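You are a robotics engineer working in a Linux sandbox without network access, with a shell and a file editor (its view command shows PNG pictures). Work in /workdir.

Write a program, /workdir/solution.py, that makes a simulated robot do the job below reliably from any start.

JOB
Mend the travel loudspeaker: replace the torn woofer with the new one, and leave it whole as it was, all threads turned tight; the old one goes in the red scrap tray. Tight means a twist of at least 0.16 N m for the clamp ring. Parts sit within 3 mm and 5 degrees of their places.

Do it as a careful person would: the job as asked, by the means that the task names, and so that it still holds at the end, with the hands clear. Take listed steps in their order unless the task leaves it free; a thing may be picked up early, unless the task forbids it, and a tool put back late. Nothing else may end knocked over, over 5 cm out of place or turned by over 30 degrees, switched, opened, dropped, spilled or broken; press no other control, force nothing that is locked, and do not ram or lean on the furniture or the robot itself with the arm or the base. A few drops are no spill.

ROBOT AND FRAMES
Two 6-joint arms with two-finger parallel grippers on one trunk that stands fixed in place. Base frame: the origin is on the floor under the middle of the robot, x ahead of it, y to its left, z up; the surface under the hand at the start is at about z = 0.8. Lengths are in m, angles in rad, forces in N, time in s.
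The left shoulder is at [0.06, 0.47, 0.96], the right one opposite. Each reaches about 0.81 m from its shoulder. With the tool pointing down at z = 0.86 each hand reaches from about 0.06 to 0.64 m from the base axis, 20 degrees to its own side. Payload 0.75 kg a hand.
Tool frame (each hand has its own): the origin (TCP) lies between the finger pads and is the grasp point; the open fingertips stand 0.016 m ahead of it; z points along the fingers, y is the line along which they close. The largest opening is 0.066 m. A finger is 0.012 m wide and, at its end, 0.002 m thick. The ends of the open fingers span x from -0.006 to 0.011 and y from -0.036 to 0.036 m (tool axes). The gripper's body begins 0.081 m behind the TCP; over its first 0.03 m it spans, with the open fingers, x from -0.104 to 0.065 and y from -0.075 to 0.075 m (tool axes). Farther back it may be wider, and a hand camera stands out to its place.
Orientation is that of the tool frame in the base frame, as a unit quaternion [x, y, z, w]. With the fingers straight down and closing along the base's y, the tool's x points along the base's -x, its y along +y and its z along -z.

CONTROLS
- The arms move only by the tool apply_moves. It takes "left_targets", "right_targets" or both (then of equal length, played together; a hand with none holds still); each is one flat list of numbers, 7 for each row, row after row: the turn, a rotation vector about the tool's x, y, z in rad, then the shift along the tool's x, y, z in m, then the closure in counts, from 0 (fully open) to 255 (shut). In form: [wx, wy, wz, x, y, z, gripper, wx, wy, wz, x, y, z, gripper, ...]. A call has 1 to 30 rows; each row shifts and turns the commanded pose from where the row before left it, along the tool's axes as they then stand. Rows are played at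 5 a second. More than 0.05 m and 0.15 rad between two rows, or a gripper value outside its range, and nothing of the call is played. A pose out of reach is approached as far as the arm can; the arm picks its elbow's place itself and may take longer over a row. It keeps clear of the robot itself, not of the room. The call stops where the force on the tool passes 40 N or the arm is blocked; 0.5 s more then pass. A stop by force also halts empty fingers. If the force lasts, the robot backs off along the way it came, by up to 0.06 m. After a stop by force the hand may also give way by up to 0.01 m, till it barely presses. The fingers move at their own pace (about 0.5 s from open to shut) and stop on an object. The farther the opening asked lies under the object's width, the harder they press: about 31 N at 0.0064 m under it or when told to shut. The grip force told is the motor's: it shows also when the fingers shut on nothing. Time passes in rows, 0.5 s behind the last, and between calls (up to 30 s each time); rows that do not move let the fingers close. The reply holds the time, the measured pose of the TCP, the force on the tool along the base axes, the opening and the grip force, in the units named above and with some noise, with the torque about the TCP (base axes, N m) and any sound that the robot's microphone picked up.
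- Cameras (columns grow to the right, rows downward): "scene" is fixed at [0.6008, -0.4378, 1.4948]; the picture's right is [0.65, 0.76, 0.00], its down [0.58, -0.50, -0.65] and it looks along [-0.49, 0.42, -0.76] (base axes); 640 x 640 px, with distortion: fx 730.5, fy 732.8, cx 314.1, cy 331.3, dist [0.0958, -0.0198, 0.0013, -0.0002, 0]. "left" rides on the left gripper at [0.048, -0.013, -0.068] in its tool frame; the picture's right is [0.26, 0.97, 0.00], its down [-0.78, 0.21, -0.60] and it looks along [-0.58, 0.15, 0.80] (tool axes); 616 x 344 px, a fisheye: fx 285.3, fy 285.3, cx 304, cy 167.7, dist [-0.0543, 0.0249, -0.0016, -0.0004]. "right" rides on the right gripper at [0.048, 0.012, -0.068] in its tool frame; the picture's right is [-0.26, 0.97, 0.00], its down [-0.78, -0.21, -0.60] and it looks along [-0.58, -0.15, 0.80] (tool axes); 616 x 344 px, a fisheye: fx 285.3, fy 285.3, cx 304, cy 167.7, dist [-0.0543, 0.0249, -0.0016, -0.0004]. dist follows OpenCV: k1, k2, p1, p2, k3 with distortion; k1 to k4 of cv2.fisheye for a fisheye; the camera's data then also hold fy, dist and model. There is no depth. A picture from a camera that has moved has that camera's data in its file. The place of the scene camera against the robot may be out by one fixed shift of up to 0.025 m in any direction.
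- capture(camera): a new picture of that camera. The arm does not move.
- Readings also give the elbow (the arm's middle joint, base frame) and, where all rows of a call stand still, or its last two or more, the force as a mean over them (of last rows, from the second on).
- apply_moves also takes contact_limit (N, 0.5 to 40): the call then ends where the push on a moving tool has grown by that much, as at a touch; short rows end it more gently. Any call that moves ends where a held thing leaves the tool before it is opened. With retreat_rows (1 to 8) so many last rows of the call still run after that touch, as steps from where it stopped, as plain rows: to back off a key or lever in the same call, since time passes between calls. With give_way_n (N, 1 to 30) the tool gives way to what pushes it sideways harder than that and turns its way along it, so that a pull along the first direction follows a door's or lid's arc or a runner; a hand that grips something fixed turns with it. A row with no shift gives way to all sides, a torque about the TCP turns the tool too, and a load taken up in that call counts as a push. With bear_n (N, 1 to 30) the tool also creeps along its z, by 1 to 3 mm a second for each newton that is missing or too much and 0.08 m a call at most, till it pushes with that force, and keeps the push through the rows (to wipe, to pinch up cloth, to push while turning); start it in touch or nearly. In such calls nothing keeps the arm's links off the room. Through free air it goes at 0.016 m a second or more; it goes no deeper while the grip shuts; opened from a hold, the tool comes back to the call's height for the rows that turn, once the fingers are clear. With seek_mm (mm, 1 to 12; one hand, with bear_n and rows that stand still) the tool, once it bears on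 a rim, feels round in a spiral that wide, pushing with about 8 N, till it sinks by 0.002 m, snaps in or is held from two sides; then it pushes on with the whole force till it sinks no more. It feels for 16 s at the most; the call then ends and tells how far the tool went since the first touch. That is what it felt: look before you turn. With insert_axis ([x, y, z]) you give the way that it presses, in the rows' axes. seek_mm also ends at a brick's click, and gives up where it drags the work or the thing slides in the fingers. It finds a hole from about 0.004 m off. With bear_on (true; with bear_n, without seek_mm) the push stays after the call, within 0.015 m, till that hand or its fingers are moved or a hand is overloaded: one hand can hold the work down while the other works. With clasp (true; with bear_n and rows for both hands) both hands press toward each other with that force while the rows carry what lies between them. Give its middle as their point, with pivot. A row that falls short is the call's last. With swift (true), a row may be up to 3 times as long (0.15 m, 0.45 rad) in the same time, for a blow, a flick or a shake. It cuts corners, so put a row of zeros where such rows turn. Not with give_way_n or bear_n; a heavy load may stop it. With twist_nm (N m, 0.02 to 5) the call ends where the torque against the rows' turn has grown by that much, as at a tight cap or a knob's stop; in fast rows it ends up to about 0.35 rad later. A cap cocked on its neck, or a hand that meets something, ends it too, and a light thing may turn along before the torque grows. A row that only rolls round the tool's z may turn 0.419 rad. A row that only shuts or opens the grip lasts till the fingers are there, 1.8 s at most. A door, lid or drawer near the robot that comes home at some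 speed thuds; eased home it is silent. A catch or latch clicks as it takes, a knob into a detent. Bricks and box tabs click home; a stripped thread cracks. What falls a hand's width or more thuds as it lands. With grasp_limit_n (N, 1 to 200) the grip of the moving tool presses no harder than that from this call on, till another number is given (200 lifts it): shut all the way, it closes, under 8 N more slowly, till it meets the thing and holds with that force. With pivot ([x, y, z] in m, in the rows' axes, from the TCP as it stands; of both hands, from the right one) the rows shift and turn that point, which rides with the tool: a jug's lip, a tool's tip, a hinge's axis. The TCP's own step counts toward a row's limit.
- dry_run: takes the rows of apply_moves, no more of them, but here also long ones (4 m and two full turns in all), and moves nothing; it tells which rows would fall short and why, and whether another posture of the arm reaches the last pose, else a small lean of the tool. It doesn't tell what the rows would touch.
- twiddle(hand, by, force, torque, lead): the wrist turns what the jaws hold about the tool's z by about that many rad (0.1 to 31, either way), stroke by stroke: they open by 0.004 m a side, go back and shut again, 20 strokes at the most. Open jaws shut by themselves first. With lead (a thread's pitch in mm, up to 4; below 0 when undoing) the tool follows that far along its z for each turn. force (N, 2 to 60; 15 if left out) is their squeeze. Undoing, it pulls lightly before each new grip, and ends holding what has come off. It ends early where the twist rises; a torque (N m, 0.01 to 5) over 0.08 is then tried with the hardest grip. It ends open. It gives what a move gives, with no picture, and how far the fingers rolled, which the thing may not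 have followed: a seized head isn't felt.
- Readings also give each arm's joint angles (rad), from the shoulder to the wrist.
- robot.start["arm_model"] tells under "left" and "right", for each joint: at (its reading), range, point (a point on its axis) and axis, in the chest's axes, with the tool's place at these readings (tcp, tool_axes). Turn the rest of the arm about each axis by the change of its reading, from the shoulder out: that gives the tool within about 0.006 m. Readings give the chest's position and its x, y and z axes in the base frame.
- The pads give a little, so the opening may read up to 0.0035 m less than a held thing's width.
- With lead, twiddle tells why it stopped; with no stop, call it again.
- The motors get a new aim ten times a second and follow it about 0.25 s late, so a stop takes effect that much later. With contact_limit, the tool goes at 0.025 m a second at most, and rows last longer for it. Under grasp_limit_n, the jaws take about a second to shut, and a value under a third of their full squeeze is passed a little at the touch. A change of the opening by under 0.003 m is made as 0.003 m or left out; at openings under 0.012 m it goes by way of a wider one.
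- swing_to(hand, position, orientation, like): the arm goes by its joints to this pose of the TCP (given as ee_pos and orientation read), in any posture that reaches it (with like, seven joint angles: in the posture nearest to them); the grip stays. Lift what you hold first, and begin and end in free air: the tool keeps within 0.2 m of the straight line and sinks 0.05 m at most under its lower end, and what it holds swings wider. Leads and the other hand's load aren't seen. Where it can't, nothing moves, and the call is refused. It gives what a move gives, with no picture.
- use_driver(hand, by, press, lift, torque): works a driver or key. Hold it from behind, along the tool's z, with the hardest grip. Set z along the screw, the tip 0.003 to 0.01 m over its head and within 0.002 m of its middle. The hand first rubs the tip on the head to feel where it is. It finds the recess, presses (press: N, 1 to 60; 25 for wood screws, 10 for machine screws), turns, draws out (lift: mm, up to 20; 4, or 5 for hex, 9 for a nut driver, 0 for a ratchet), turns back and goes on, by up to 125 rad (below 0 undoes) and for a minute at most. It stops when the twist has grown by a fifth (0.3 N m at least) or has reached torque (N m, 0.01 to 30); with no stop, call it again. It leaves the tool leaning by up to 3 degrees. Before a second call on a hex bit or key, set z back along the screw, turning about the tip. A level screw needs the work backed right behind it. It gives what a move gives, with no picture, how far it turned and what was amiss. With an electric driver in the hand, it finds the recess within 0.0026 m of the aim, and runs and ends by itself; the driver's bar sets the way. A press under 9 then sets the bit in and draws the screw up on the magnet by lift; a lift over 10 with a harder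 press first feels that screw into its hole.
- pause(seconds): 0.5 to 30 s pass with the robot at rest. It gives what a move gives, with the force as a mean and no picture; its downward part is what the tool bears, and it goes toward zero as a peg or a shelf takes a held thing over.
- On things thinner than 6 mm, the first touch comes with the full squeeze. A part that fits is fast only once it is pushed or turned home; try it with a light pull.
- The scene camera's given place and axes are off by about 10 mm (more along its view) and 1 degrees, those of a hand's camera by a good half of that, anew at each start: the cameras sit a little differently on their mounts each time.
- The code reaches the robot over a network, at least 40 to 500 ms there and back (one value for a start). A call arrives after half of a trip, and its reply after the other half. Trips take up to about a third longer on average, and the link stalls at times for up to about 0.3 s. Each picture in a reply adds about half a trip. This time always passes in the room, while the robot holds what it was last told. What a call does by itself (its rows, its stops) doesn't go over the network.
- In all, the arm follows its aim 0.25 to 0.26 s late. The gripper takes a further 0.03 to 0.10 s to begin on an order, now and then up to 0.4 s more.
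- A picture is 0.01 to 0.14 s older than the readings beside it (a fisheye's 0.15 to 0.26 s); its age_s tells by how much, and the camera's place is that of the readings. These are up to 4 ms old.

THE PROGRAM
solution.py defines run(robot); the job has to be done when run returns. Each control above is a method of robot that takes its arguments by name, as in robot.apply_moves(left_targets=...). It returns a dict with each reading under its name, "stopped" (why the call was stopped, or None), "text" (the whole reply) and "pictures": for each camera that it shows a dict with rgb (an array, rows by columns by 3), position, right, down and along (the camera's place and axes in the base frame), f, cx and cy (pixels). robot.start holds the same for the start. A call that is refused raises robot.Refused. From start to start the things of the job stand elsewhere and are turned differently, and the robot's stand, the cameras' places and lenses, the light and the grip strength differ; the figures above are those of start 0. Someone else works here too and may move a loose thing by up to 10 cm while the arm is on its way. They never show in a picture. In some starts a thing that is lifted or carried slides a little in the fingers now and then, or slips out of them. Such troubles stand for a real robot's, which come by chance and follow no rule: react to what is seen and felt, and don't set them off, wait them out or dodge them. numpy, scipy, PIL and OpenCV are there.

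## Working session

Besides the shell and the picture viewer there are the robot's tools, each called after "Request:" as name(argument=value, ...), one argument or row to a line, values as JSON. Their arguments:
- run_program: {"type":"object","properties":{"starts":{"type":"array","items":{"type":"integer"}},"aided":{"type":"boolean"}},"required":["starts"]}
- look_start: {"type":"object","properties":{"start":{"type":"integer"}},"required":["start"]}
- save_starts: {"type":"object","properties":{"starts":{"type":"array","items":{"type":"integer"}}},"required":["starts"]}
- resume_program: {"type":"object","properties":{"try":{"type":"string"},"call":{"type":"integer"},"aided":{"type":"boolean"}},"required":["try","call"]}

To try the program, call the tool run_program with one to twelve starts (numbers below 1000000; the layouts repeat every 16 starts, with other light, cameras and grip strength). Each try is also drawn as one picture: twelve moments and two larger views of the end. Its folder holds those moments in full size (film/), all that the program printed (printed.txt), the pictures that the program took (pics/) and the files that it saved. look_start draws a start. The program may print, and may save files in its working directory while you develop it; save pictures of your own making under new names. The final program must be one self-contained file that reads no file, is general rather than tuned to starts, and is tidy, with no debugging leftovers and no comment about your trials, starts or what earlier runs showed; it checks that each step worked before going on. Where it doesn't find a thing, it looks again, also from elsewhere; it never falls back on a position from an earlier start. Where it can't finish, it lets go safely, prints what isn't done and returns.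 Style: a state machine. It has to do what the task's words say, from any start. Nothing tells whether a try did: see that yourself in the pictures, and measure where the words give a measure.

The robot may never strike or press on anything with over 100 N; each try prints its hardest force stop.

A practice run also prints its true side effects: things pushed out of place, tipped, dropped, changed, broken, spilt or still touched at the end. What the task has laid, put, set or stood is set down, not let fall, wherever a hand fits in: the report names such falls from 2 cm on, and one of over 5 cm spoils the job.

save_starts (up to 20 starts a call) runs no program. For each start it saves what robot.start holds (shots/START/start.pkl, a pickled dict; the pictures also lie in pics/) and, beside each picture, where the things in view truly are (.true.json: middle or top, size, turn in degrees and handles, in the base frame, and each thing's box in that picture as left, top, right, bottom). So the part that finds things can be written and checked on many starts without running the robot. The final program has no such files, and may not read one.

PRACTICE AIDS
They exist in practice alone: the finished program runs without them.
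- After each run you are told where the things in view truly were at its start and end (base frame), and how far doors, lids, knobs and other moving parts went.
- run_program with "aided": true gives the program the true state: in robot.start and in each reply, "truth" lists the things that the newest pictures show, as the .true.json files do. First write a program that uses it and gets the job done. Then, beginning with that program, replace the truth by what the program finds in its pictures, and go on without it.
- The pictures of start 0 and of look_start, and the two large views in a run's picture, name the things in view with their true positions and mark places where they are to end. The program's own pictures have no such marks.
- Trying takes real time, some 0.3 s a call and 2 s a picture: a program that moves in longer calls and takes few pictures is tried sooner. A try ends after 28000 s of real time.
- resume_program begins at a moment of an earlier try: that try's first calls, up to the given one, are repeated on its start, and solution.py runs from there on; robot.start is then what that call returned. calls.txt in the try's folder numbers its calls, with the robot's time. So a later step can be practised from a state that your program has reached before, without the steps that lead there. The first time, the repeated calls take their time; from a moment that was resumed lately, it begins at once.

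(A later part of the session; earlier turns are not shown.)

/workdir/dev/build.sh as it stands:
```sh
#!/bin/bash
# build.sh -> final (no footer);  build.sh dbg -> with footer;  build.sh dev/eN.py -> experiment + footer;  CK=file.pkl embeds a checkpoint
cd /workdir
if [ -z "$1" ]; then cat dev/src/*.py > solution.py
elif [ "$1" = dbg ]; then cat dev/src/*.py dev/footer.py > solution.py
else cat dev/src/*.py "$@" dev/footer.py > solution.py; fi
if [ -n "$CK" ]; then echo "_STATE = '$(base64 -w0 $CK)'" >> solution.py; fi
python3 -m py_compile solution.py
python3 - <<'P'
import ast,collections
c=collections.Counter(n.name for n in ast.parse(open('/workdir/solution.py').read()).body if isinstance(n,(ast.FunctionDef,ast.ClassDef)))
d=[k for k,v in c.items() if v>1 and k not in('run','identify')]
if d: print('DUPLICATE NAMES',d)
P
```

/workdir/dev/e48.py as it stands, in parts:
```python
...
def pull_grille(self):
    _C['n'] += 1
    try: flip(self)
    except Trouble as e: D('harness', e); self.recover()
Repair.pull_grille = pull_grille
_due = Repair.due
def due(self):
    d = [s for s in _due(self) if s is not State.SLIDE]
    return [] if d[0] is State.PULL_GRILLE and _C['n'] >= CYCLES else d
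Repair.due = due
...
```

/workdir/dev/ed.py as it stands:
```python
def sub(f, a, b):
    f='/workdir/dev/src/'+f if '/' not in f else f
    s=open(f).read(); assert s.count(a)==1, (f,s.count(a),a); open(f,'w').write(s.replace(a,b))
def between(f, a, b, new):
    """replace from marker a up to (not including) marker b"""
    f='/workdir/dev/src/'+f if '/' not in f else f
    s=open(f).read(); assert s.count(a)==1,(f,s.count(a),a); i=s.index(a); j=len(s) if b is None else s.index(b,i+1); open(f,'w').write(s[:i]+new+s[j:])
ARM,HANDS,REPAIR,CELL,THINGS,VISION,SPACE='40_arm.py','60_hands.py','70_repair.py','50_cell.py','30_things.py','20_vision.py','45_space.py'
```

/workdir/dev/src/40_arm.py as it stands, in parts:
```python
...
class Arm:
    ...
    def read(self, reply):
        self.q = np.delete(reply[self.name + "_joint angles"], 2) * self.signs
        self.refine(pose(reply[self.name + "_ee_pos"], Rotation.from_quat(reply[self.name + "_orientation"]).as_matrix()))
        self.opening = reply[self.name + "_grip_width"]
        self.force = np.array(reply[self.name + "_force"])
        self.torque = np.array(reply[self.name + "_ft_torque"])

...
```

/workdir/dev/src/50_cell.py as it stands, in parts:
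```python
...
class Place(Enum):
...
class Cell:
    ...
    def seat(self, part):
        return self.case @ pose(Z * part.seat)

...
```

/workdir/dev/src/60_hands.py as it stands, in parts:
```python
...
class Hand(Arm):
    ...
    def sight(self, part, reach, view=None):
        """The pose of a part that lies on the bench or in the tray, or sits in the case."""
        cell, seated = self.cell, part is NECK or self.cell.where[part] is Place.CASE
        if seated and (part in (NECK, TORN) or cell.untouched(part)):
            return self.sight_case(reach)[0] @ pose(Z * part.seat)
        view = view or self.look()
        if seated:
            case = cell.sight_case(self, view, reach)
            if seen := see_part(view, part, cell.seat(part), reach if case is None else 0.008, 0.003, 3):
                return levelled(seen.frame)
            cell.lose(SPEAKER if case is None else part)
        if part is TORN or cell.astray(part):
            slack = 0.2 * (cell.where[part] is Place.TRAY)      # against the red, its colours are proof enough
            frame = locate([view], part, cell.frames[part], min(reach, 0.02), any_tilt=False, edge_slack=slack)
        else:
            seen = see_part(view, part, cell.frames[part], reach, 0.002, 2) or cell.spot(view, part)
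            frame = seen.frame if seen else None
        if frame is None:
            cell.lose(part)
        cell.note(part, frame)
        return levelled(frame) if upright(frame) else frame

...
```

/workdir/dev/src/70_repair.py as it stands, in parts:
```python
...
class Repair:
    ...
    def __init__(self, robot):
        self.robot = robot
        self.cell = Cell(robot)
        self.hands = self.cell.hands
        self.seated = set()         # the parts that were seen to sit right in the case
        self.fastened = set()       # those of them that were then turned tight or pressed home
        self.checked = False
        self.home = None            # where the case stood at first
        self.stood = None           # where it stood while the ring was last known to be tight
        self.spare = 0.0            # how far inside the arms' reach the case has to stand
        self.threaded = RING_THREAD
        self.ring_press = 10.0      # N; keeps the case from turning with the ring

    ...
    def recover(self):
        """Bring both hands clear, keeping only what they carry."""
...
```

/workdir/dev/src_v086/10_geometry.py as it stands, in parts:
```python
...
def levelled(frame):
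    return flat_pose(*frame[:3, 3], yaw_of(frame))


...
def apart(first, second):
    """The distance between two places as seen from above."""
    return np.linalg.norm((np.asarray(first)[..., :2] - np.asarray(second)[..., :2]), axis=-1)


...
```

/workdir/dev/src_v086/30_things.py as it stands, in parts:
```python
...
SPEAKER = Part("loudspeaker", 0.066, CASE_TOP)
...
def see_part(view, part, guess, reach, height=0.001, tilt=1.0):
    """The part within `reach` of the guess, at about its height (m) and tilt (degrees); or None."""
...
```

View /workdir/runs/090_start115/film.png

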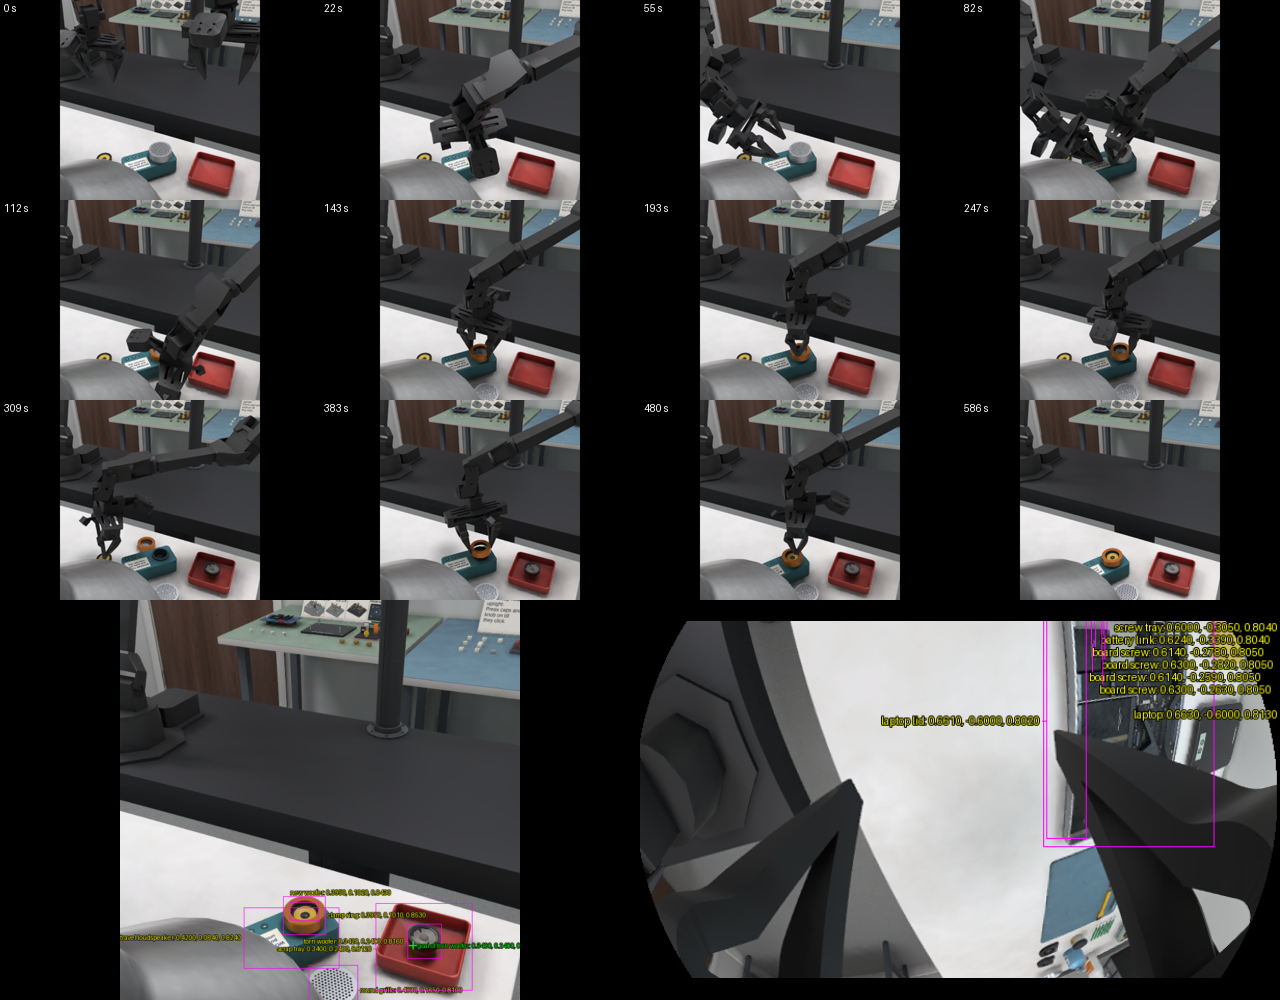

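```bash
cd /workdir; ls runs/090_start115/pics/*.png | xargs -n1 basename | tr '\n' ' '; cat dev/pic.py; cat dev/footer.py; sed -n 225,262p runs/090_start115/calls.txt | tr '\n' ';'
```

```text
000_left.png 000_right.png 000_scene.png 003_scene.png 007_left.png 010_left.png 013_left.png 018_right.png 020_right.png 024_right.png 027_right.png 038_left.png 040_left.png 059_left.png 061_left.png 075_left.png 086_left.png 102_left.png 113_left.png 124_left.png 134_left.png 145_left.png 155_left.png 159_left.png 161_left.png 163_left.png 165_left.png 177_left.png 179_left.png 188_left.png 190_left.png 201_left.png 204_left.png 206_left.png 219_left.png 221_left.png 226_left.png 241_left.png 243_left.png 245_left.png 254_left.png 256_left.png 260_left.png 269_left.png 275_left.png 279_left.png 287_left.png 297_left.png 307_left.png 316_left.png 326_left.png 328_left.png 330_left.png 343_left.png 345_left.png 347_left.png 360_left.png 362_left.png 364_left.png 376_left.png 378_left.png 381_left.png 393_left.png 395_left.png 397_left.png 410_left.png 412_left.png 414_left.png # pic.py RUN p1 p2 ... : montage of hand pictures (by picture number), with the case fit drawn if -f
exec(open('/workdir/dev/lab.py').read())
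args=[a for a in sys.argv[2:] if a[0]!='-']; V={v['pic']:v for v in load_run(sys.argv[1])}; ims=[]
for p in map(int,args):
    v=V[p]['view']; im=bgr(v)
    if '-f' in sys.argv:
        s=fit_outline(v,search_case(v,case_outline(RING),true_case(V[p]['truth']),0.01,0.01,0.1),case_outline(RING),spread(.01,.005,2,6))
        if s:
            c=case_outline(RING)(v,s.frame)[0]
            for u in v.pixels(apply(s.frame,c.points)): cv2.circle(im,tuple(np.round(u).astype(int).tolist()),1,(255,0,255),-1)
            for u in edge_matches(v,s.frame,c,2.5)[2]: cv2.circle(im,tuple(np.round(u).astype(int).tolist()),1,(0,255,0),-1)
            print(p,s.support,round(s.share,2))
    cv2.putText(im,f'p{p}',(5,18),0,.6,(0,255,255),2); ims.append(im)
while len(ims)%2 and len(ims)>1: ims.append(0*ims[0])
cv2.imwrite('/tmp/m.png',np.vstack([np.hstack(ims[i:i+2]) for i in range(0,len(ims),2)]))


# ---- development logging only
import pickle as _pickle, time as _time, traceback as _tb
np.set_printoptions(precision=1, suppress=True, linewidth=220)
_U = np.array([1e3, 1e3, 1e3, 57.3, 57.3, 57.3])
_dbg = open('dbg.txt', 'w'); _LOG = []; _NOW = {'truth': {}, 'n': 0, 'pic': 0, 't': 0}
def D(*a): print(f"[{_NOW['n']} p{_NOW['pic']} t{_NOW['t']:.0f}]", *a, file=_dbg, flush=True)
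def TR():
    T = _NOW['truth']
    return ' | '.join(f"{n.split()[-1 if n[0] in 'trc' and 'woofer' not in n else 0]} {np.round(np.array(T[n]['centre']) * 1e3).astype(int)} y{T[n]['yaw']:.0f} t{T[n]['tilt']}" for n in ('travel loudspeaker', 'round grille', 'clamp ring', 'torn woofer', 'new woofer') if n in T)
class _Proxy:
    def __init__(s, r): s.r = r; s.start = r.start; s.Refused = r.Refused; s.note(r.start)
    def note(s, rep):
        if rep.get('truth'): _NOW['truth'] = {t['name']: t for t in rep['truth'] if 'centre' in t}
    def __getattr__(s, m):
        def call(**k):
            rep = getattr(s.r, m)(**k); _NOW['n'] += 1; s.note(rep); _NOW['t'] = rep.get('t', _NOW['t'])
            if m == 'capture': _NOW['pic'] += 1
            small = {a: b for a, b in rep.items() if a != 'pictures'}
            small['pictures'] = {c: {a: b for a, b in p.items() if a != 'rgb'} for c, p in rep.get('pictures', {}).items()}
            _LOG.append((m, k, small))
            odd = [l for l in rep['text'].split('\n') if not l.startswith(('left_', 'right_', 'chest', 't:', 'taken')) and 'joints allow' not in l]
            odd = [l for l in odd if not l.startswith('stops so far')]
            if odd: D('  >>', m, odd)
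            return rep
        return call
_VIEWS = []
_look = Arm.look
def _look2(s):
    v = _look(s); _VIEWS.append((_NOW['pic'], s.name, v.frame, s.tool(), s.opening, _NOW['truth'])); return v
Arm.look = _look2
_learn = Cell.learn
def _learn2(s, arm, seen):
    m = gap(seen.frame, s.case); r = _learn(s, arm, seen)
    D('learn', arm.name, seen.support, round(seen.share, 2), 'miss', m * _U, 'rest', gap(r, s.case) * _U, 'case', s.case[:2, 3] * 1e3, round(np.degrees(yaw_of(s.case)), 1), 'err', np.degrees(arm.error[:6]), arm.error[6:] * 1e3); return r
Cell.learn = _learn2
_settle = Arm.settle
def _settle2(s, tool, *a, **k):
    n = _NOW['n']
    try: _settle(s, tool, *a, **k)
    finally: D('settle', s.name, _NOW['n'] - n, gap(s.tool(), tool) * _U)
Arm.settle = _settle2
class _P(_pickle.Pickler):
    def persistent_id(s, o):
        if isinstance(o, _Proxy): return 'robot'
        if isinstance(o, type) and globals().get(o.__name__) is o and o.__module__ == __name__: return o.__name__
class _UP(_pickle.Unpickler):
    def persistent_load(s, k): return s.robot if k == 'robot' else globals()[k]
def CK(obj, name):
    with open(f"ck_{_NOW['n']:04d}_{name}.pkl", 'wb') as f: _P(f).dump((obj, dict(_NOW)))
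def LOAD(robot):
    import base64, io
    u = _UP(io.BytesIO(base64.b64decode(_STATE))); u.robot = robot; obj, now = u.load(); _NOW.update(now); _NOW['pic'] = 0
    P = {p.name: p for p in (GRILLE, RING, TORN, NEW, TRAY, SPEAKER, NECK)}; c = obj.cell
    c.where, c.frames = ({P[k.name]: v for k, v in d.items()} for d in (c.where, c.frames))
    c.handled, obj.seated, obj.fastened = ({P[k.name] for k in d} for d in (c.handled, obj.seated, obj.fastened))
    for h in obj.hands: h.part = h.part and P[h.part.name]; h.__dict__.setdefault('askew', False)
    return obj
_step = Repair.step
def _step2(s, state):
    CK(s, state.name); D('=====', state.name, TR()); return _step(s, state)
Repair.step = _step2
_print = print
def print(*a, **k):
    if 'file' not in k: D('PRINT', *a)
    import sys
    if 'file' not in k and sys.exc_info()[0] not in (None, Trouble): D(_tb.format_exc())
    _print(*a, **k)
_push = Arm.push
def _push2(s, force, *a, **k):
    h = s.heard; _push(s, force, *a, **k)
    if abs(force[2]) > 10.5 or force[2] > 0: D('push', s.name, force[2], 'F', s.force, 'z', round(s.tool()[2, 3] * 1e3, 1))
Arm.push = _push2
_screw = Arm.screw
def _screw2(s, c, angle, *a, **k):
    r = _screw(s, c, angle, *a, **k); D('screw', round(angle, 2), 'Tz', s.torque[2], 'F', s.force[2], 'z', round(s.tool()[2, 3] * 1e3, 1), 'w', s.opening); return r
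Arm.screw = _screw2
_fric = Arm.roll_friction
def _fric2(s):
    r = _fric(s); D('friction', r); return r
Arm.roll_friction = _fric2
def _run(robot):
    if '_STATE' not in globals(): return Repair(robot).run()
    r = LOAD(robot)
    if 'experiment' in globals(): return experiment(r)
    for h in r.hands: h.relax = lambda h=h: h.__dict__.pop('relax')
    r.run()
def run(robot):
    try: _run(_Proxy(robot)); D('===== END', TR())
    except Exception: D(_tb.format_exc()); raise
    finally: _pickle.dump((_LOG, _VIEWS), open('log.pkl', 'wb'))

_identify = identify
def identify(views, part, guess):
    f = _identify(views, part, guess); D('identify', part.name, len(views), guess[:3, 3] * 1e3, None if f is None else (middle_of(part, f) * 1e3, round(np.degrees(tilt_of(f)))), '|', [t for t in TR().split('|') if part.name.split()[-1 if part is RING else 0] in t]); return f
_judge = Repair.judge
def _judge2(s, part, miss):
    D('judge', part.name, miss[:3, 3] * 1e3, round(np.degrees(tilt_of(miss)), 1)); _judge(s, part, miss)
Repair.judge = _judge2
_seat = Repair.sight_seat
def _seat2(s, hand, yaw, reach):
    r = _seat(s, hand, yaw, reach); D('seat', hand.part.name, gap(hand.load(), r)[:3] * 1e3, 'w', hand.opening); return r
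Repair.sight_seat = _seat2
_fit = Repair.fit_grille
def _fit2(s):
    _fit(s); D('after fit', gap(s.cell.case, s.stood) * _U)
Repair.fit_grille = _fit2
225 371.8 s capture;226 372.8 s swing_to;227 373.8 s apply_moves;228 374.8 s apply_moves;229 375.5 s swing_to;230 377.1 s apply_moves;231 378.1 s apply_moves;232 379.0 s apply_moves;233 380.0 s apply_moves;234 380.1 s capture;235 381.1 s swing_to;236 382.1 s apply_moves;237 383.1 s apply_moves;238 384.0 s apply_moves;239 384.1 s capture;240 385.7 s apply_moves;241 386.7 s apply_moves;242 388.2 s apply_moves;243 388.3 s capture;244 389.6 s apply_moves;245 390.5 s apply_moves;246 391.5 s apply_moves;247 392.5 s apply_moves;248 393.4 s apply_moves;249 400.1 s apply_moves;250 402.7 s apply_moves;251 402.7 s capture;252 404.1 s apply_moves;253 404.9 s swing_to;254 406.9 s apply_moves;255 407.8 s apply_moves;256 408.8 s apply_moves;257 411.1 s apply_moves;258 412.1 s apply_moves;259 413.0 s apply_moves;260 413.1 s capture;261 419.8 s apply_moves;262 423.4 s apply_moves;
```

```bash
cd /workdir; cat dev/src/40_arm.py
```

```text
# ---------------------------------------------------------------- the arms

FRICTION_BAND = np.array([2.5, 18.5, 4.5, 2.5, 4.5, 3.0]) * 1e-3   # how far a joint trails its aim
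LEAST_STEP = np.array([1.5, 3.0, 2.0, 2.0, 2.0, 6.0]) * 1e-3
STIFFNESS = np.array([130.0, 150.0, 370.0, 40.0, 95.0, 40.0])      # N m per rad
WRIST_ROLL = np.eye(6)[5]
WIDEST = 0.066


class Trouble(Exception):
    """A step did not work; the job goes on from what is then seen."""


class Arm:
    """One arm: its readings, the error of those readings, and moves that allow for joint friction."""

    def __init__(self, robot, name, start):
        self.robot, self.name = robot, name
        self.side = 1 if name == "left" else -1
        self.signs = np.array([-self.side, 1, 1, -self.side, 1, -self.side])
        shoulder = np.array(start["arm_model"][name]["point"][1]) @ np.array(start["chest axes"])
        self.chain = Chain(shoulder + start["chest position"])
        self.error = np.zeros(9)        # joint offsets, then a shift of the whole arm
        self.other = None
        self.closure = 0.0
        self.heard = ""
        self.read(start)
        self.aim = self.q.copy()
        self.stated_mount = inverse(self.chain.forward(self.q)) @ View(start["pictures"][name]).frame
        self.mount = self.stated_mount

    def read(self, reply):
        self.q = np.delete(reply[self.name + "_joint angles"], 2) * self.signs
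        self.refine(pose(reply[self.name + "_ee_pos"], Rotation.from_quat(reply[self.name + "_orientation"]).as_matrix()))
        self.opening = reply[self.name + "_grip_width"]
        self.force = np.array(reply[self.name + "_force"])
        self.torque = np.array(reply[self.name + "_ft_torque"])

    def refine(self, read_tool):
        """The stated tool pose is steadier than the stated joint angles."""
        weight = np.array([1, 1, 1, 0.2, 0.2, 0.2])
        rows = self.chain.jacobian(self.q) * weight[:, None]
        miss = gap(read_tool, self.chain.forward(self.q)) * weight
        self.q = self.q + np.linalg.solve(rows.T @ rows + 1e-4 * np.eye(6), rows.T @ miss)

    def tool(self, q=None):
        """Where the tool truly is at these joint readings."""
        return shifted(self.chain.forward((self.q if q is None else q) + self.error[:6]), self.error[6:])

    def joints_for(self, tool, near=None):
        """The joint readings at which the tool truly has that pose, or None."""
        q = self.chain.solve(shifted(tool, -self.error[6:]), None if near is None else near + self.error[:6])
        return None if q is None else q - self.error[:6]

    def sag(self, q):
        lever = np.linalg.norm((self.chain.forward(q)[:3, 3] - self.chain.shoulder)[:2])
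        return np.array([0, 0.047 * lever, 0.007, 0, 0, 0])

    def picture(self):
        return self.robot.capture(camera=self.name)["pictures"][self.name]

    def look(self):
        view = View(self.picture(), self.tool() @ self.mount)
        mask_fingers(view, self.tool(), self.opening)
        return view

    def command(self, method, **arguments):
        reply = getattr(self.robot, method)(**arguments)
        self.read(reply)
        self.other.read(reply)
        self.heard += str(reply.get("heard") or "")
        return reply

    def anchor(self, aim):
        """Command these joint aims outright; rows are relative, and their small errors add up."""
        aim = np.clip(aim, JOINT_LOW + 0.02, JOINT_HIGH - 0.02)
        tool = self.chain.forward(aim)
        try:
            self.command("swing_to", hand=self.name, position=tool[:3, 3].tolist(),
                         orientation=Rotation.from_matrix(tool[:3, :3]).as_quat().tolist(),
                         like=np.insert(aim * self.signs, 2, 0.0).tolist())
            self.aim = aim
        except self.robot.Refused:      # a swing wants more room round the other hand than rows do
            self.play([aim])

    def relax(self):
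        """Command the pose at which the arm is at rest where it stands."""
        self.anchor(self.q - self.sag(self.q))

    def play(self, aims, rest=0, **options):
        """Send the commanded pose through these joint aims; tells whether the twist limit ended the move."""
        aims = list(aims) + [aims[-1]] * rest
        rows, last, ends = [], self.aim, []
        for aim in aims:
            step = gap(self.chain.forward(aim), self.chain.forward(last))
            count = int(max(np.linalg.norm(step[:3]) / 0.045, abs(aim - last).max() / 0.14, np.linalg.norm(step[3:]) / 0.14)) + 1
            if np.allclose(aim[:5], last[:5], rtol=0, atol=1e-9):
                count = int(abs(aim[5] - last[5]) / 0.3) + 1
            ends += list(np.linspace(last, aim, count + 1)[1:])
            last = aim
        for first, second in zip([self.aim] + ends, ends):
            step = inverse(self.chain.forward(first)) @ self.chain.forward(second)
            rows.append([*turn_vector(step[:3, :3]), *step[:3, 3], self.closure])
        for index in range(0, len(rows), 30):
            targets = {self.name + "_targets": np.ravel(rows[index:index + 30]).tolist()}
            reply = self.command("apply_moves", **targets, **options)
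            self.aim = ends[index:index + 30][-1]
            if reply["stopped"]:
                self.aim, self.other.aim = self.q.copy(), self.other.q.copy()
                if "torque" in reply["stopped"]:
                    self.relax()
                    return True
                raise Trouble(f"the {self.name} arm was {reply['stopped'].split(';')[0]}")
            if "out of reach" in reply["text"]:
                raise Trouble(f"the {self.name} arm fell short")
        return False

    def follow(self, path, rest=0):
        """Take the joints along the path, each aimed ahead by the band in which friction holds it."""
        lead, last, aims = np.zeros(6), self.q, []
        for q in path:
            moves = abs(q - last) > LEAST_STEP
            lead, last = np.where(moves, np.sign(q - last) * FRICTION_BAND, lead), np.where(moves, q, last)
            if not aims and len(path) > 1:
                aims.append(self.q + lead - self.sag(self.q))
            aims.append(q + lead - self.sag(q))
        self.play(aims, rest)

    def line(self, tool, step=0.02, start=None):
        """Joint readings along a straight way to that pose, or None where the arm can't follow it."""
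        q = self.q if start is None else start
        first = self.tool(q)
        way = gap(tool, first)
        count = int(max(np.linalg.norm(way[:3]) / step, np.linalg.norm(way[3:]) / 0.12)) + 1
        path = []
        for share in np.linspace(0, 1, count + 1)[1:]:
            q = self.joints_for(nudge(first, way * share), q)
            if joint_room(q) < 0.02:
                return None
            path.append(q)
        return path

    def move(self, tool, step=0.02, rest=0):
        path = self.line(tool, step)
        if path is None:
            raise Trouble(f"the {self.name} arm can't reach its next pose")
        self.follow(path, rest)

    def settle(self, tool, across=0.001, height=0.0015):
        """Move to the pose and trim, with as few joints as will do, until the tool is there."""
        self.anchor(self.aim)
        self.move(tool, step=0.004, rest=1)
        allowed = np.r_[across, across, height, np.radians([0.9, 0.9, 2.0])]
        lead, last, calm = np.zeros(6), np.zeros(6), False
        for slack in np.r_[np.ones(8), np.linspace(1, 2.5, 14)]:
            if self.tool()[2, 3] > tool[2, 3] + (0.005 if self.force[2] > 18 else 0.015):
                raise Trouble(f"something is in the {self.name} hand's way")
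            miss = gap(tool, self.tool()) / allowed
            there = max(np.hypot(*miss[:2]), abs(miss[2]), np.hypot(*miss[3:5]), abs(miss[5])) < slack + 0.25 * calm
            if there and calm:
                return
            if there:       # a joint that is still aimed ahead would creep on
                neutral = self.q - self.sag(self.q)
                self.play([np.clip(self.aim, neutral - FRICTION_BAND / 2, neutral + FRICTION_BAND / 2)], rest=1)
            else:
                step = self.trim(self.chain.jacobian(self.q + self.error[:6]) / allowed[:, None], miss)
                lead = np.where(step * last > 0, lead + 0.6 * step, 0.8 * np.sign(step) * FRICTION_BAND)
                self.play([self.q + step + lead - self.sag(self.q)], rest=1)
                last = step
            calm = there
        raise Trouble(f"the {self.name} hand doesn't get to its place")

    @staticmethod
    def trim(rows, miss):
        """The joint step that best makes up the miss, given that each joint it moves adds its own scatter."""
        def outcome(used):
            step = np.zeros(6)
            step[used] = np.linalg.lstsq(rows[:, used], miss, rcond=None)[0]
            return ((rows @ step - miss) ** 2).sum() + 0.4 * ((rows * LEAST_STEP)[:, used] ** 2).sum(), step
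        choices = grid(*[[False, True]] * 6)[1:]
        return min(map(outcome, choices), key=lambda found: found[0])[1]

    def set_opening(self, opening, force=200):
        self.closure = float(np.clip(255 * (1 - opening / WIDEST), 0, 255))
        self.play([self.aim], grasp_limit_n=force)

    def squeeze(self, force=200):
        self.play([self.aim], rest=1, grasp_limit_n=force)

    def grip(self):
        """Shut the fingers softly, so that they centre what they meet, and then firmly."""
        self.set_opening(0.0, force=4)
        self.squeeze()

    def release(self):
        """Open by degrees and with a light downward push, so that nothing drops or is jolted."""
        self.push(-Z * 3)
        self.squeeze(2)
        self.loosen()

    def loosen(self):
        self.set_opening(self.opening + 0.004, 2)
        self.set_opening(WIDEST)

    def holds(self, part):
        return self.closure > 0 and abs(self.opening + 0.0015 - 2 * part.radius) < 0.003

    def push(self, force, point=None, torques=(0 * Z,)):
        """Make the tool, which something holds where it is, push with that force, through each of the torques."""
        give = self.chain.jacobian(self.q + self.error[:6], point).T / STIFFNESS[:, None]
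        self.play([self.q - self.sag(self.q) + give @ np.r_[force, torque] for torque in torques], rest=1)

    def roll_to(self, angle):
        self.play([self.aim + WRIST_ROLL * (angle - self.q[5])], rest=1)

    def roll_friction(self):
        """The twist that the wrist reads when it rolls clockwise in free air."""
        readings = []
        for _ in range(5):
            self.play([self.aim + WRIST_ROLL * 0.03], rest=1)
            readings.append(self.torque @ -self.tool()[:3, 2])
        return max(*readings, 0.0)

    def screw(self, centre, angle, step=0.13, **options):
        """Turn the hand clockwise about the upright through `centre`, keeping up its push."""
        tool, q, aims = self.tool(), self.q, []
        for turned in np.linspace(0, angle, int(abs(angle) / step) + 2)[1:]:
            q = self.joints_for(pose(centre) @ flat_pose(0, 0, 0, -turned) @ pose(-centre) @ tool, q)
            if joint_room(q) < 0.02:
                raise Trouble(f"the {self.name} arm can't follow the turn")
            aims.append(self.aim + q - self.q)
        return self.play(aims, rest=1, **options)
```

```bash
cd /workdir; python3 - <<'P'
import cv2,numpy as np
ims=[]
for p in (287,297,307,316,326,328,330,343):
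    im=cv2.imread(f'runs/090_start115/pics/{p:03d}_left.png'); cv2.putText(im,f'p{p}',(5,18),0,.6,(0,255,255),2); ims.append(im)
cv2.imwrite('/tmp/m.png',np.vstack([np.hstack(ims[i:i+2]) for i in range(0,len(ims),2)]))
P
```

```text
(no output)
```

View /tmp/m.png

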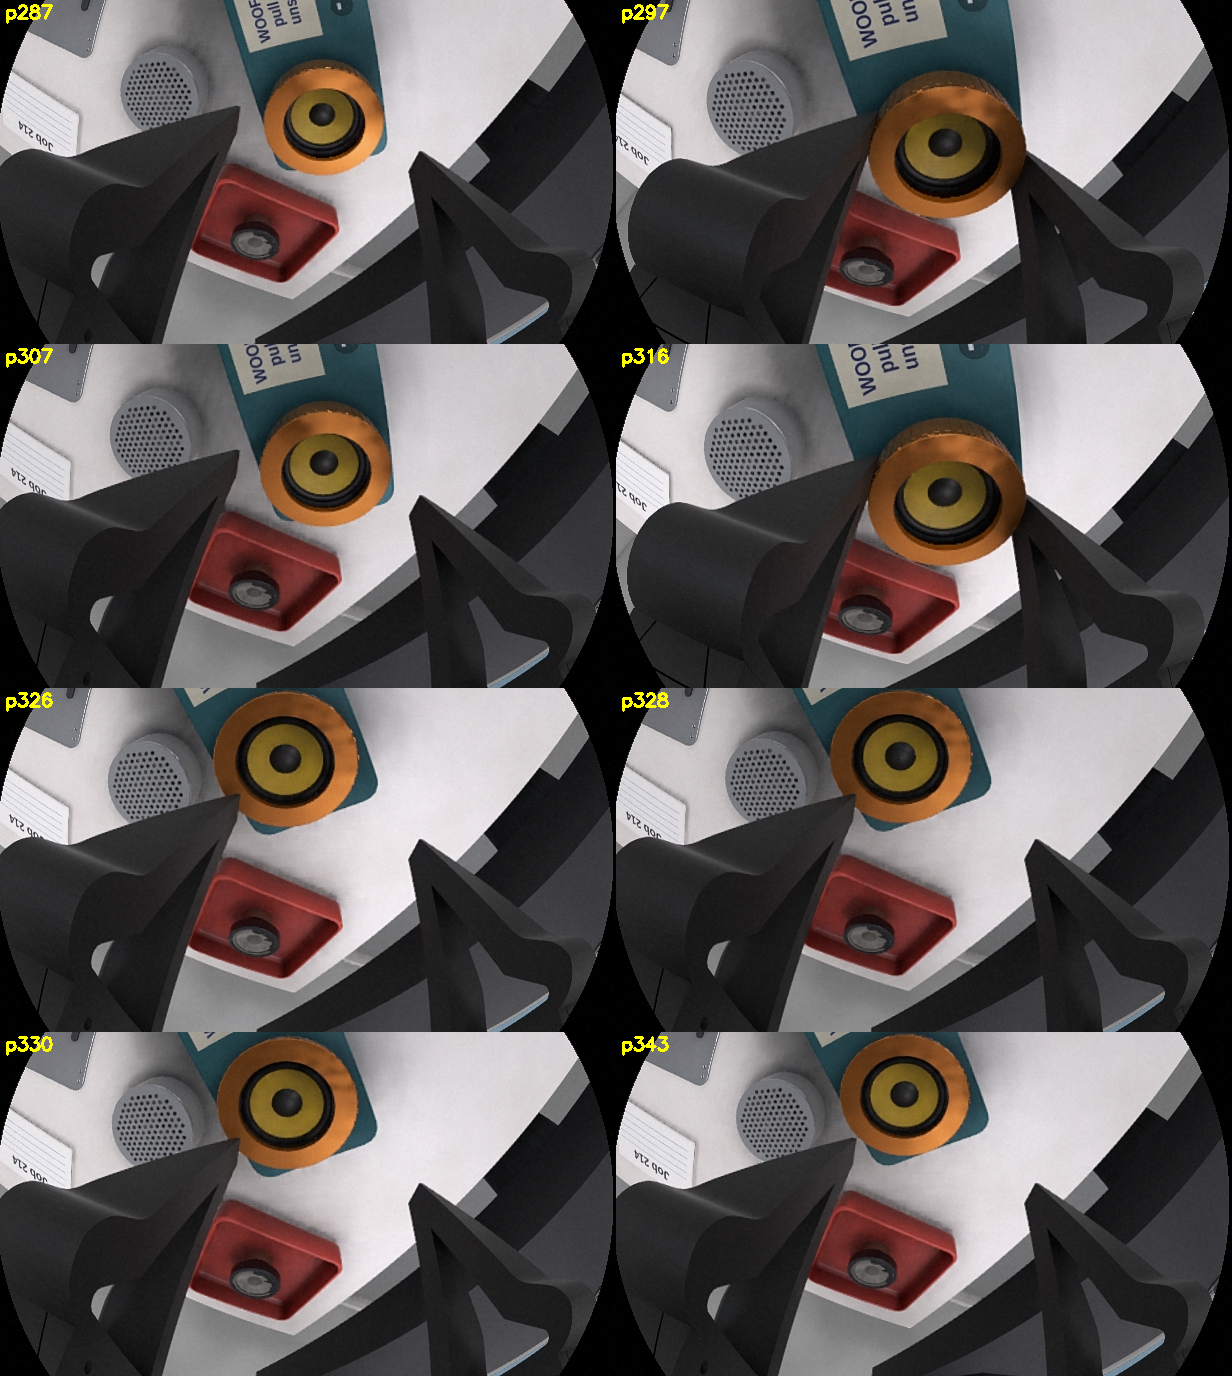

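```bash
cd /workdir; cat dev/kicks.py | head -40; grep -n "def search_case" -A32 dev/src/30_things.py; grep -n "def find_case" -A30 dev/src/30_things.py; grep -n "def see_part" -A28 dev/src/30_things.py; sed -n 318,335p dev/src/70_repair.py
```

```text
# kicks.py PATTERNS: every call in which the woofer under the ring spins against the case, by the kind of call
import pickle,glob,os,sys,numpy as np,collections
def T(r): return {t['name']:t for t in r.get('truth') or [] if 'centre' in t}
w=lambda a:(a+180)%360-180
c=lambda t,n:np.array(t[n]['centre'])*1e3
R,S='clamp ring','travel loudspeaker'; N=collections.Counter(); K=collections.defaultdict(list)
for d in sorted(sum([glob.glob('/workdir/runs/'+p+'*') for p in sys.argv[1:]],[])):
    if not os.path.exists(d+'/log.pkl'): continue
    LOG=[x for x in pickle.load(open(d+'/log.pkl','rb'))[0]]; W={}; lim={'left':200,'right':200}; F={}
    for i in range(1,len(LOG)):
        m,k,r=LOG[i]; t0,t1=T(LOG[i-1][2]),T(r)
        if m=='capture': continue
        arm=k.get('hand') or ('left' if 'left_targets' in k else 'right'); w0=W.get(arm,66); w1=W[arm]=r[arm+'_grip_width']*1e3
        l0=lim[arm]; lim[arm]=k.get('grasp_limit_n',l0); f0=F.get(arm,np.zeros(3)); F[arm]=np.array(r[arm+'_force'])
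        if not all(x in t0 and x in t1 for x in (R,S)) or not 850<c(t0,R)[2]<857: continue
        n=[x for x in ('new woofer','torn woofer') if x in t0 and x in t1 and np.linalg.norm((c(t0,x)-c(t0,R))[:2])<4]
        if not n or np.linalg.norm(np.array(r[arm+'_ee_pos'])*1e3-c(t0,R))>30: continue
        if 'round grille' in t0 and np.linalg.norm((c(t0,'round grille')-c(t0,R))[:2])<20: continue
        n=n[0]; rows=np.reshape(k.get(arm+'_targets',[0]*7),(-1,7)); roll=abs(rows[:,2].sum())
        kind=('open1' if w0<52<w1 else 'open2' if 52<w0<w1-3 else 'close' if w1<52<w0 else 'free' if w1>52 else 'squeeze' if lim[arm]>l0 else 'weaken' if lim[arm]<l0 else 'turn' if roll>.03 else 'push')
        if kind=='open1': kind+=('flat' if w0<49.6 else 'corner')+('soft' if l0<10 else 'hard')
        spin=w(t1[n]['yaw']-t0[n]['yaw']-t1[S]['yaw']+t0[S]['yaw']); moved=np.linalg.norm(c(t1,S)-c(t0,S))
        key=(n[:3],kind); N[key]+=1
        if abs(spin)>=3 and (kind!='turn' or c(t1,R)[2]>851.5) or moved>6 and kind!='turn': K[key].append(f"{os.path.basename(d).replace('_start','/')}@{i+1} z{c(t0,R)[2]-850:.0f} s{spin:.0f} m{moved:.0f} f{np.hypot(*f0[:2]):.0f}")
for key in sorted(N): print(key,len(K[key]),'/',N[key],'; '.join(K[key][:14]))
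70:def search_case(view, outline, guess, reach, height, yaw):
71-    """Find the case within about `reach`, `height` (m) and `yaw` (rad) of the guess."""
72-    frames = [turned_about(guess, CASE_MIDDLE, angle) for angle in span(yaw, 0.09)]
73-    shifts = grid(span(reach, 0.005), span(reach, 0.005), span(height, 0.012))
74-    frame = search_outline(view, frames, outline, shifts, 0.004)
75-    frames = [turned_about(frame, CASE_MIDDLE, angle) for angle in span(0.06, 0.03)]
76-    shifts = grid(span(0.006, 0.0015), span(0.006, 0.0015), span(min(height, 0.008), 0.004))
77-    return search_outline(view, frames, outline, shifts, 0.0018)
78-
79-
80-def find_case(view, outline):
81-    """The case anywhere in the picture, from its teal patches."""
82-    patches = cv2.morphologyEx((view.teal > 0.5).astype(np.uint8), cv2.MORPH_CLOSE, np.ones((7, 7)))
83-    _, _, stats, centres = cv2.connectedComponentsWithStats(patches)
84-    found = []
85-    for index in 1 + np.argsort(-stats[1:, cv2.CC_STAT_AREA])[:5]:
86-        place = view.on_level(centres[index], TABLE + 0.03)
87-        if stats[index, cv2.CC_STAT_AREA] < 150 or not in_work_area(place):
88-            continue
89-        guess = flat_pose(*place[:2], TABLE) @ pose(-CASE_MIDDLE)
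90-        start = search_case(view, outline, guess, 0.04, 0.0, np.pi)
91-        seen = fit_outline(view, start, outline, spread(0.02, 0.02, 1.5, 8))
92-        if seen and seen.support >= 70 and seen.share > 0.6:
93-            found.append(seen)
94-    return max(found, key=lambda seen: seen.support, default=None)
95-
96-
97-def in_work_area(place):
98-    return 0.12 < place[0] < 0.75 and abs(place[1]) < 0.55
99-
100-
101-# ---------------------------------------------------------------- the loose parts
102-# Their frames stand at the middle of their top face.
80:def find_case(view, outline):
81-    """The case anywhere in the picture, from its teal patches."""
82-    patches = cv2.morphologyEx((view.teal > 0.5).astype(np.uint8), cv2.MORPH_CLOSE, np.ones((7, 7)))
83-    _, _, stats, centres = cv2.connectedComponentsWithStats(patches)
84-    found = []
85-    for index in 1 + np.argsort(-stats[1:, cv2.CC_STAT_AREA])[:5]:
86-        place = view.on_level(centres[index], TABLE + 0.03)
87-        if stats[index, cv2.CC_STAT_AREA] < 150 or not in_work_area(place):
88-            continue
89-        guess = flat_pose(*place[:2], TABLE) @ pose(-CASE_MIDDLE)
90-        start = search_case(view, outline, guess, 0.04, 0.0, np.pi)
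91-        seen = fit_outline(view, start, outline, spread(0.02, 0.02, 1.5, 8))
92-        if seen and seen.support >= 70 and seen.share > 0.6:
93-            found.append(seen)
94-    return max(found, key=lambda seen: seen.support, default=None)
95-
96-
97-def in_work_area(place):
98-    return 0.12 < place[0] < 0.75 and abs(place[1]) < 0.55
99-
100-
101-# ---------------------------------------------------------------- the loose parts
102-# Their frames stand at the middle of their top face.
103-
104-@dataclass(frozen=True)
105-class Part:
106-    name: str
107-    radius: float
108-    height: float
109-    seat: float = 0.0       # the height of its top over the bench, when it is in its place
110-    grip: float = 0.0       # how far below its top the fingertips take it
166:def see_part(view, part, guess, reach, height=0.001, tilt=1.0):
167-    """The part within `reach` of the guess, at about its height (m) and tilt (degrees); or None."""
168-    if part is GRILLE:
169-        return see_grille(view, guess, reach) or see_grille(view, guess, reach, bright=True)
170-    outline, start = OUTLINES[part], guess
171-    height = min(height, 0.001) if part is NEW else height      # its cone is too small to tell the distance
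172-    turns, fine = (span(np.pi / 4, 0.13), 0.003) if part is TRAY else ([0.0], 0.0015)
173-    for wide, step, width in ((reach, 2.4 * fine, 1.4 * fine), (min(reach, 0.006), 0.8 * fine, fine)):
174-        shifts = grid(span(wide, step), span(wide, step), span(2 * height, 0.005) if height > 0.002 else [0.0])
175-        shifts = shifts[view.shows(view.pixels(start[:3, 3] + shifts), -20)]
176-        if not len(shifts):
177-            return None
178-        start = search_outline(view, [start @ flat_pose(0, 0, 0, yaw) for yaw in turns], outline, shifts, width)
179-        turns = np.array(turns)[abs(np.array(turns)) < 0.01]
180-    best = None
181-    for shift in np.r_[[0 * X], circle(4) * 0.003]:
182-        seen = fit_outline(view, shifted(start, shift), outline, spread(0.01, height, tilt, 10))
183-        if seen and (not best or seen.support > best.support):
184-            best = seen
185-        if best and best.share > 0.8:
186-            break
187-    return best if best and best.support >= 36 and best.share > (0.7 if part is RING else 0.55) else None
188-
189-
190-def spot_part(view, part, height):
191-    """Sightings of the part anywhere in the picture, standing upright with its top at that height."""
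192-    if part is GRILLE:
193-        blue = view.colour[..., 2]
194-        marks = cv2.blur(cv2.morphologyEx(blue, cv2.MORPH_BLACKHAT, np.ones((7, 7))) * view.neutral, (15, 15)) > 0.07

    def drag_clear(self, part):
        """Draw a part that lies too near something out into the open, in a light grip."""
        plan = plan_drag(self.cell, part)
        if plan is None:
            raise Trouble(f"no hand can take the {part.name} as it lies")
        stance, shift = plan
        hand = stance.hand
        hand.other.park()
        frame = hand.reach_for(part, stance, pinch_pose)
        self.cell.frames[part], self.cell.where[part] = shifted(frame, shift), Place.UNKNOWN
        hand.set_opening(0.0, force=4)
        hand.move(shifted(hand.tool(), shift), 0.005, rest=1)
        hand.loosen()
        hand.rise()

    def fetch(self, part, targets):
        """Pick the part up for these targets; where no hand reaches both ends, it is handed over by way of the bench."""
```

```bash
cd /workdir; python3 - <<'P'
exec(open('dev/ed.py').read())
sub(HANDS, """            if seen := see_part(view, part, cell.seat(part), reach if case is None else 0.008, 0.003, 3):
                return levelled(seen.frame)
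""", """            seen = see_part(view, part, cell.seat(part), 0.008, 0.003, 3)
            if seen and (case is not None or apart(seen.frame[:3, 3], cell.case[:3, 3]) < 0.007):
                return levelled(seen.frame)
""")
sub(REPAIR, """        self.checked = False
        self.home = None """, """        self.checked = False
        self.failed = None          # the state that failed last
        self.home = None """)
sub(REPAIR, """        self.recover()
        return False
""", """        self.recover()
        if state is self.failed:    # twice running, so the speaker may stand elsewhere than is thought
            self.cell.where[SPEAKER] = Place.UNKNOWN
        self.failed = state
        return False
""")
P
grep -n "def apart" -A4 dev/src/10_geometry.py; ls runs/090_start121/pics/*.png | xargs -n1 basename | tr '\n' ' ' | sed 's/.png//g'; awk '{print $1,$2,$4}' runs/090_start121/calls.txt | sed -n 520,683p | sed 's/apply_moves/m/; s/capture/C/; s/swing_to/s/' | tr '\n' ';'
```

```text
70:def apart(first, second):
71-    """The distance between two places as seen from above."""
72-    return np.linalg.norm((np.asarray(first)[..., :2] - np.asarray(second)[..., :2]), axis=-1)
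73-
74-
000_left 000_right 000_scene 003_scene 007_left 010_left 012_left 017_right 019_right 022_right 030_left 032_left 048_left 053_right 068_left 070_left 084_left 088_left 101_left 114_left 130_left 143_left 153_left 166_left 177_left 186_left 190_left 192_left 194_left 196_left 209_left 212_left 220_left 222_left 233_left 238_right 240_right 247_right 249_right 263_left 265_left 273_left 285_left 287_left 289_left 294_right 296_right 305_right 308_right 319_right 321_right 324_right 327_right 329_right 336_right 339_right 350_right 352_right 354_right 358_left 360_left 378_right 380_right 382_right 386_left 388_left 397_left 400_left 411_left 413_left 416_left 418_left 420_left 427_left 429_left 433_left 447_left 449_left 451_left 460_left 462_left 466_left 486_left 493_left 497_left 504_left 520_left 529_left 538_left 548_left 560_left 570_left 578_left 587_left 597_left 609_left 612_left 614_left 624_left 627_left 632_left 663_left 675_left 677_left 685_left 688_left 692_left 707_left 717_left 721_left 723_left 735_left 738_left 520 919.7 s;521 921.7 m;522 922.7 m;523 925.3 m;524 926.3 m;525 927.3 m;526 927.4 C;527 931.4 m;528 932.2 s;529 933.4 m;530 934.4 m;531 936.6 m;532 937.6 m;533 939.6 m;534 941.2 m;535 941.4 C;536 942.8 m;537 943.6 s;538 945.4 m;539 946.4 m;540 947.4 m;541 948.5 m;542 950.8 m;543 951.8 m;544 952.8 m;545 952.9 C;546 954.0 m;547 955.0 m;548 956.1 m;549 957.1 m;550 958.1 m;551 959.1 m;552 960.1 m;553 961.1 m;554 962.6 m;555 963.6 m;556 965.6 m;557 965.7 C;558 972.2 m;559 972.3 C;560 973.8 m;561 973.9 C;562 974.8 s;563 977.1 m;564 978.1 m;565 979.1 m;566 980.1 m;567 981.1 m;568 982.5 m;569 984.0 m;570 986.5 m;571 986.6 C;572 993.4 m;573 996.6 m;574 996.8 C;575 997.9 s;576 999.6 m;577 1000.6 m;578 1001.6 m;579 1001.7 C;580 1002.7 s;581 1003.7 m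;582 1004.8 m;583 1005.8 m;584 1006.6 s;585 1008.6 m;586 1009.6 m;587 1010.6 m;588 1011.7 m;589 1012.7 m;590 1013.7 m;591 1014.7 m;592 1015.8 m;593 1016.8 m;594 1017.8 m;595 1018.9 m;596 1019.9 m;597 1020.9 m;598 1021.9 m;599 1022.9 m;600 1023.9 m;601 1024.9 m;602 1025.9 m;603 1026.8 s;604 1027.8 m;605 1030.2 m;606 1031.0 s;607 1031.8 m;608 1035.3 m;609 1035.4 C;610 1036.7 s;611 1039.3 m;612 1040.3 m;613 1042.2 m;614 1043.2 m;615 1044.2 m;616 1045.5 m;617 1046.3 m;618 1048.7 m;619 1055.8 m;620 1057.8 m;621 1057.9 C;622 1059.4 m;623 1059.5 C;624 1060.4 s;625 1062.4 m;626 1063.4 m;627 1064.5 m;628 1065.9 m;629 1067.4 m;630 1069.8 m;631 1069.9 C;632 1073.7 m;633 1073.8 C;634 1075.1 s;635 1076.7 m;636 1077.7 m;637 1077.8 C;638 1079.0 s;639 1080.0 m;640 1081.0 m;641 1081.8 s;642 1083.6 m;643 1084.7 m;644 1085.7 m;645 1086.8 m;646 1087.8 m;647 1088.8 m;648 1089.8 m;649 1090.9 m;650 1091.9 m;651 1092.9 m;652 1093.0 C;653 1094.0 s;654 1095.0 m;655 1096.1 m;656 1097.1 m;657 1098.1 m;658 1099.1 m;659 1100.1 m;660 1101.2 m;661 1102.3 m;662 1102.4 C;663 1103.9 m;664 1104.7 m;665 1106.7 m;666 1106.8 C;667 1111.4 m;668 1111.5 C;669 1113.6 m;670 1114.4 s;671 1116.6 m;672 1117.6 m;673 1119.4 m;674 1120.4 m;675 1121.4 m;676 1122.4 m;677 1123.5 m;678 1126.1 m;679 1127.3 m;680 1127.4 C;681 1130.3 m;682 1130.4 C;683 1135.8 m;
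```

View /workdir/runs/090_start121/film.png

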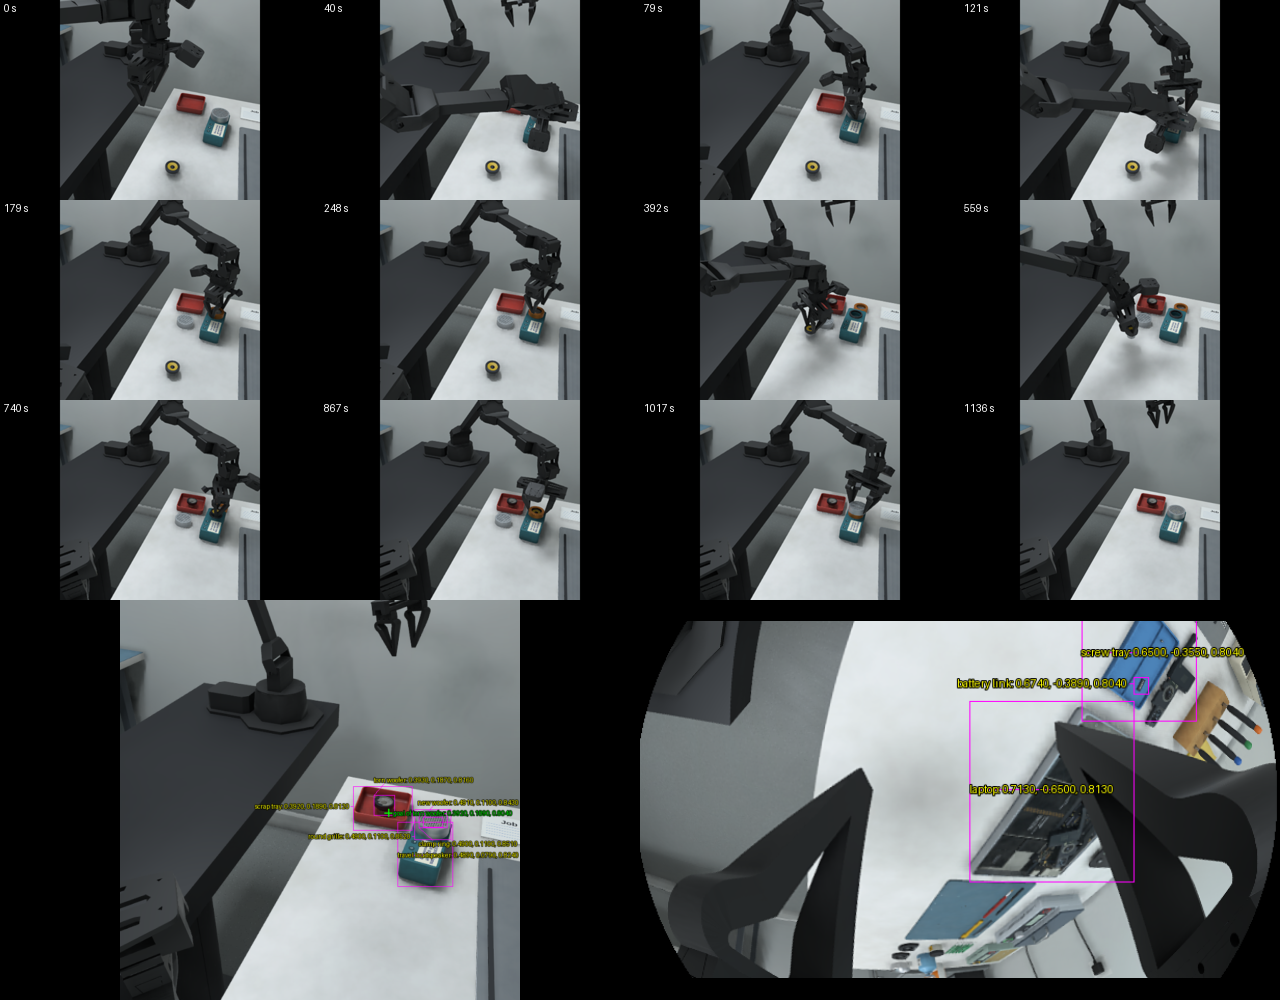

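```bash
cd /workdir; dev/build.sh dbg; cat dev/sum.sh
```

```text
#!/bin/bash
# sum.sh RUN : states (short), prints and sounds of each start
for d in /workdir/runs/$1*; do echo "== $(basename $d): $(grep -E '=====|PRINT|heard|Traceback|Error' $d/dbg.txt | sed -E "s/^\[([0-9]+) p[0-9]+ t[0-9]+\] /\1 /; s/===== ([A-Z_]+).*/\1/; s/ +>> [a-z_]+ \['heard: /(/; s/'\]/)/; s/PRINT /!/" | cut -c1-110 | tr '\n' ' ')"; done
```

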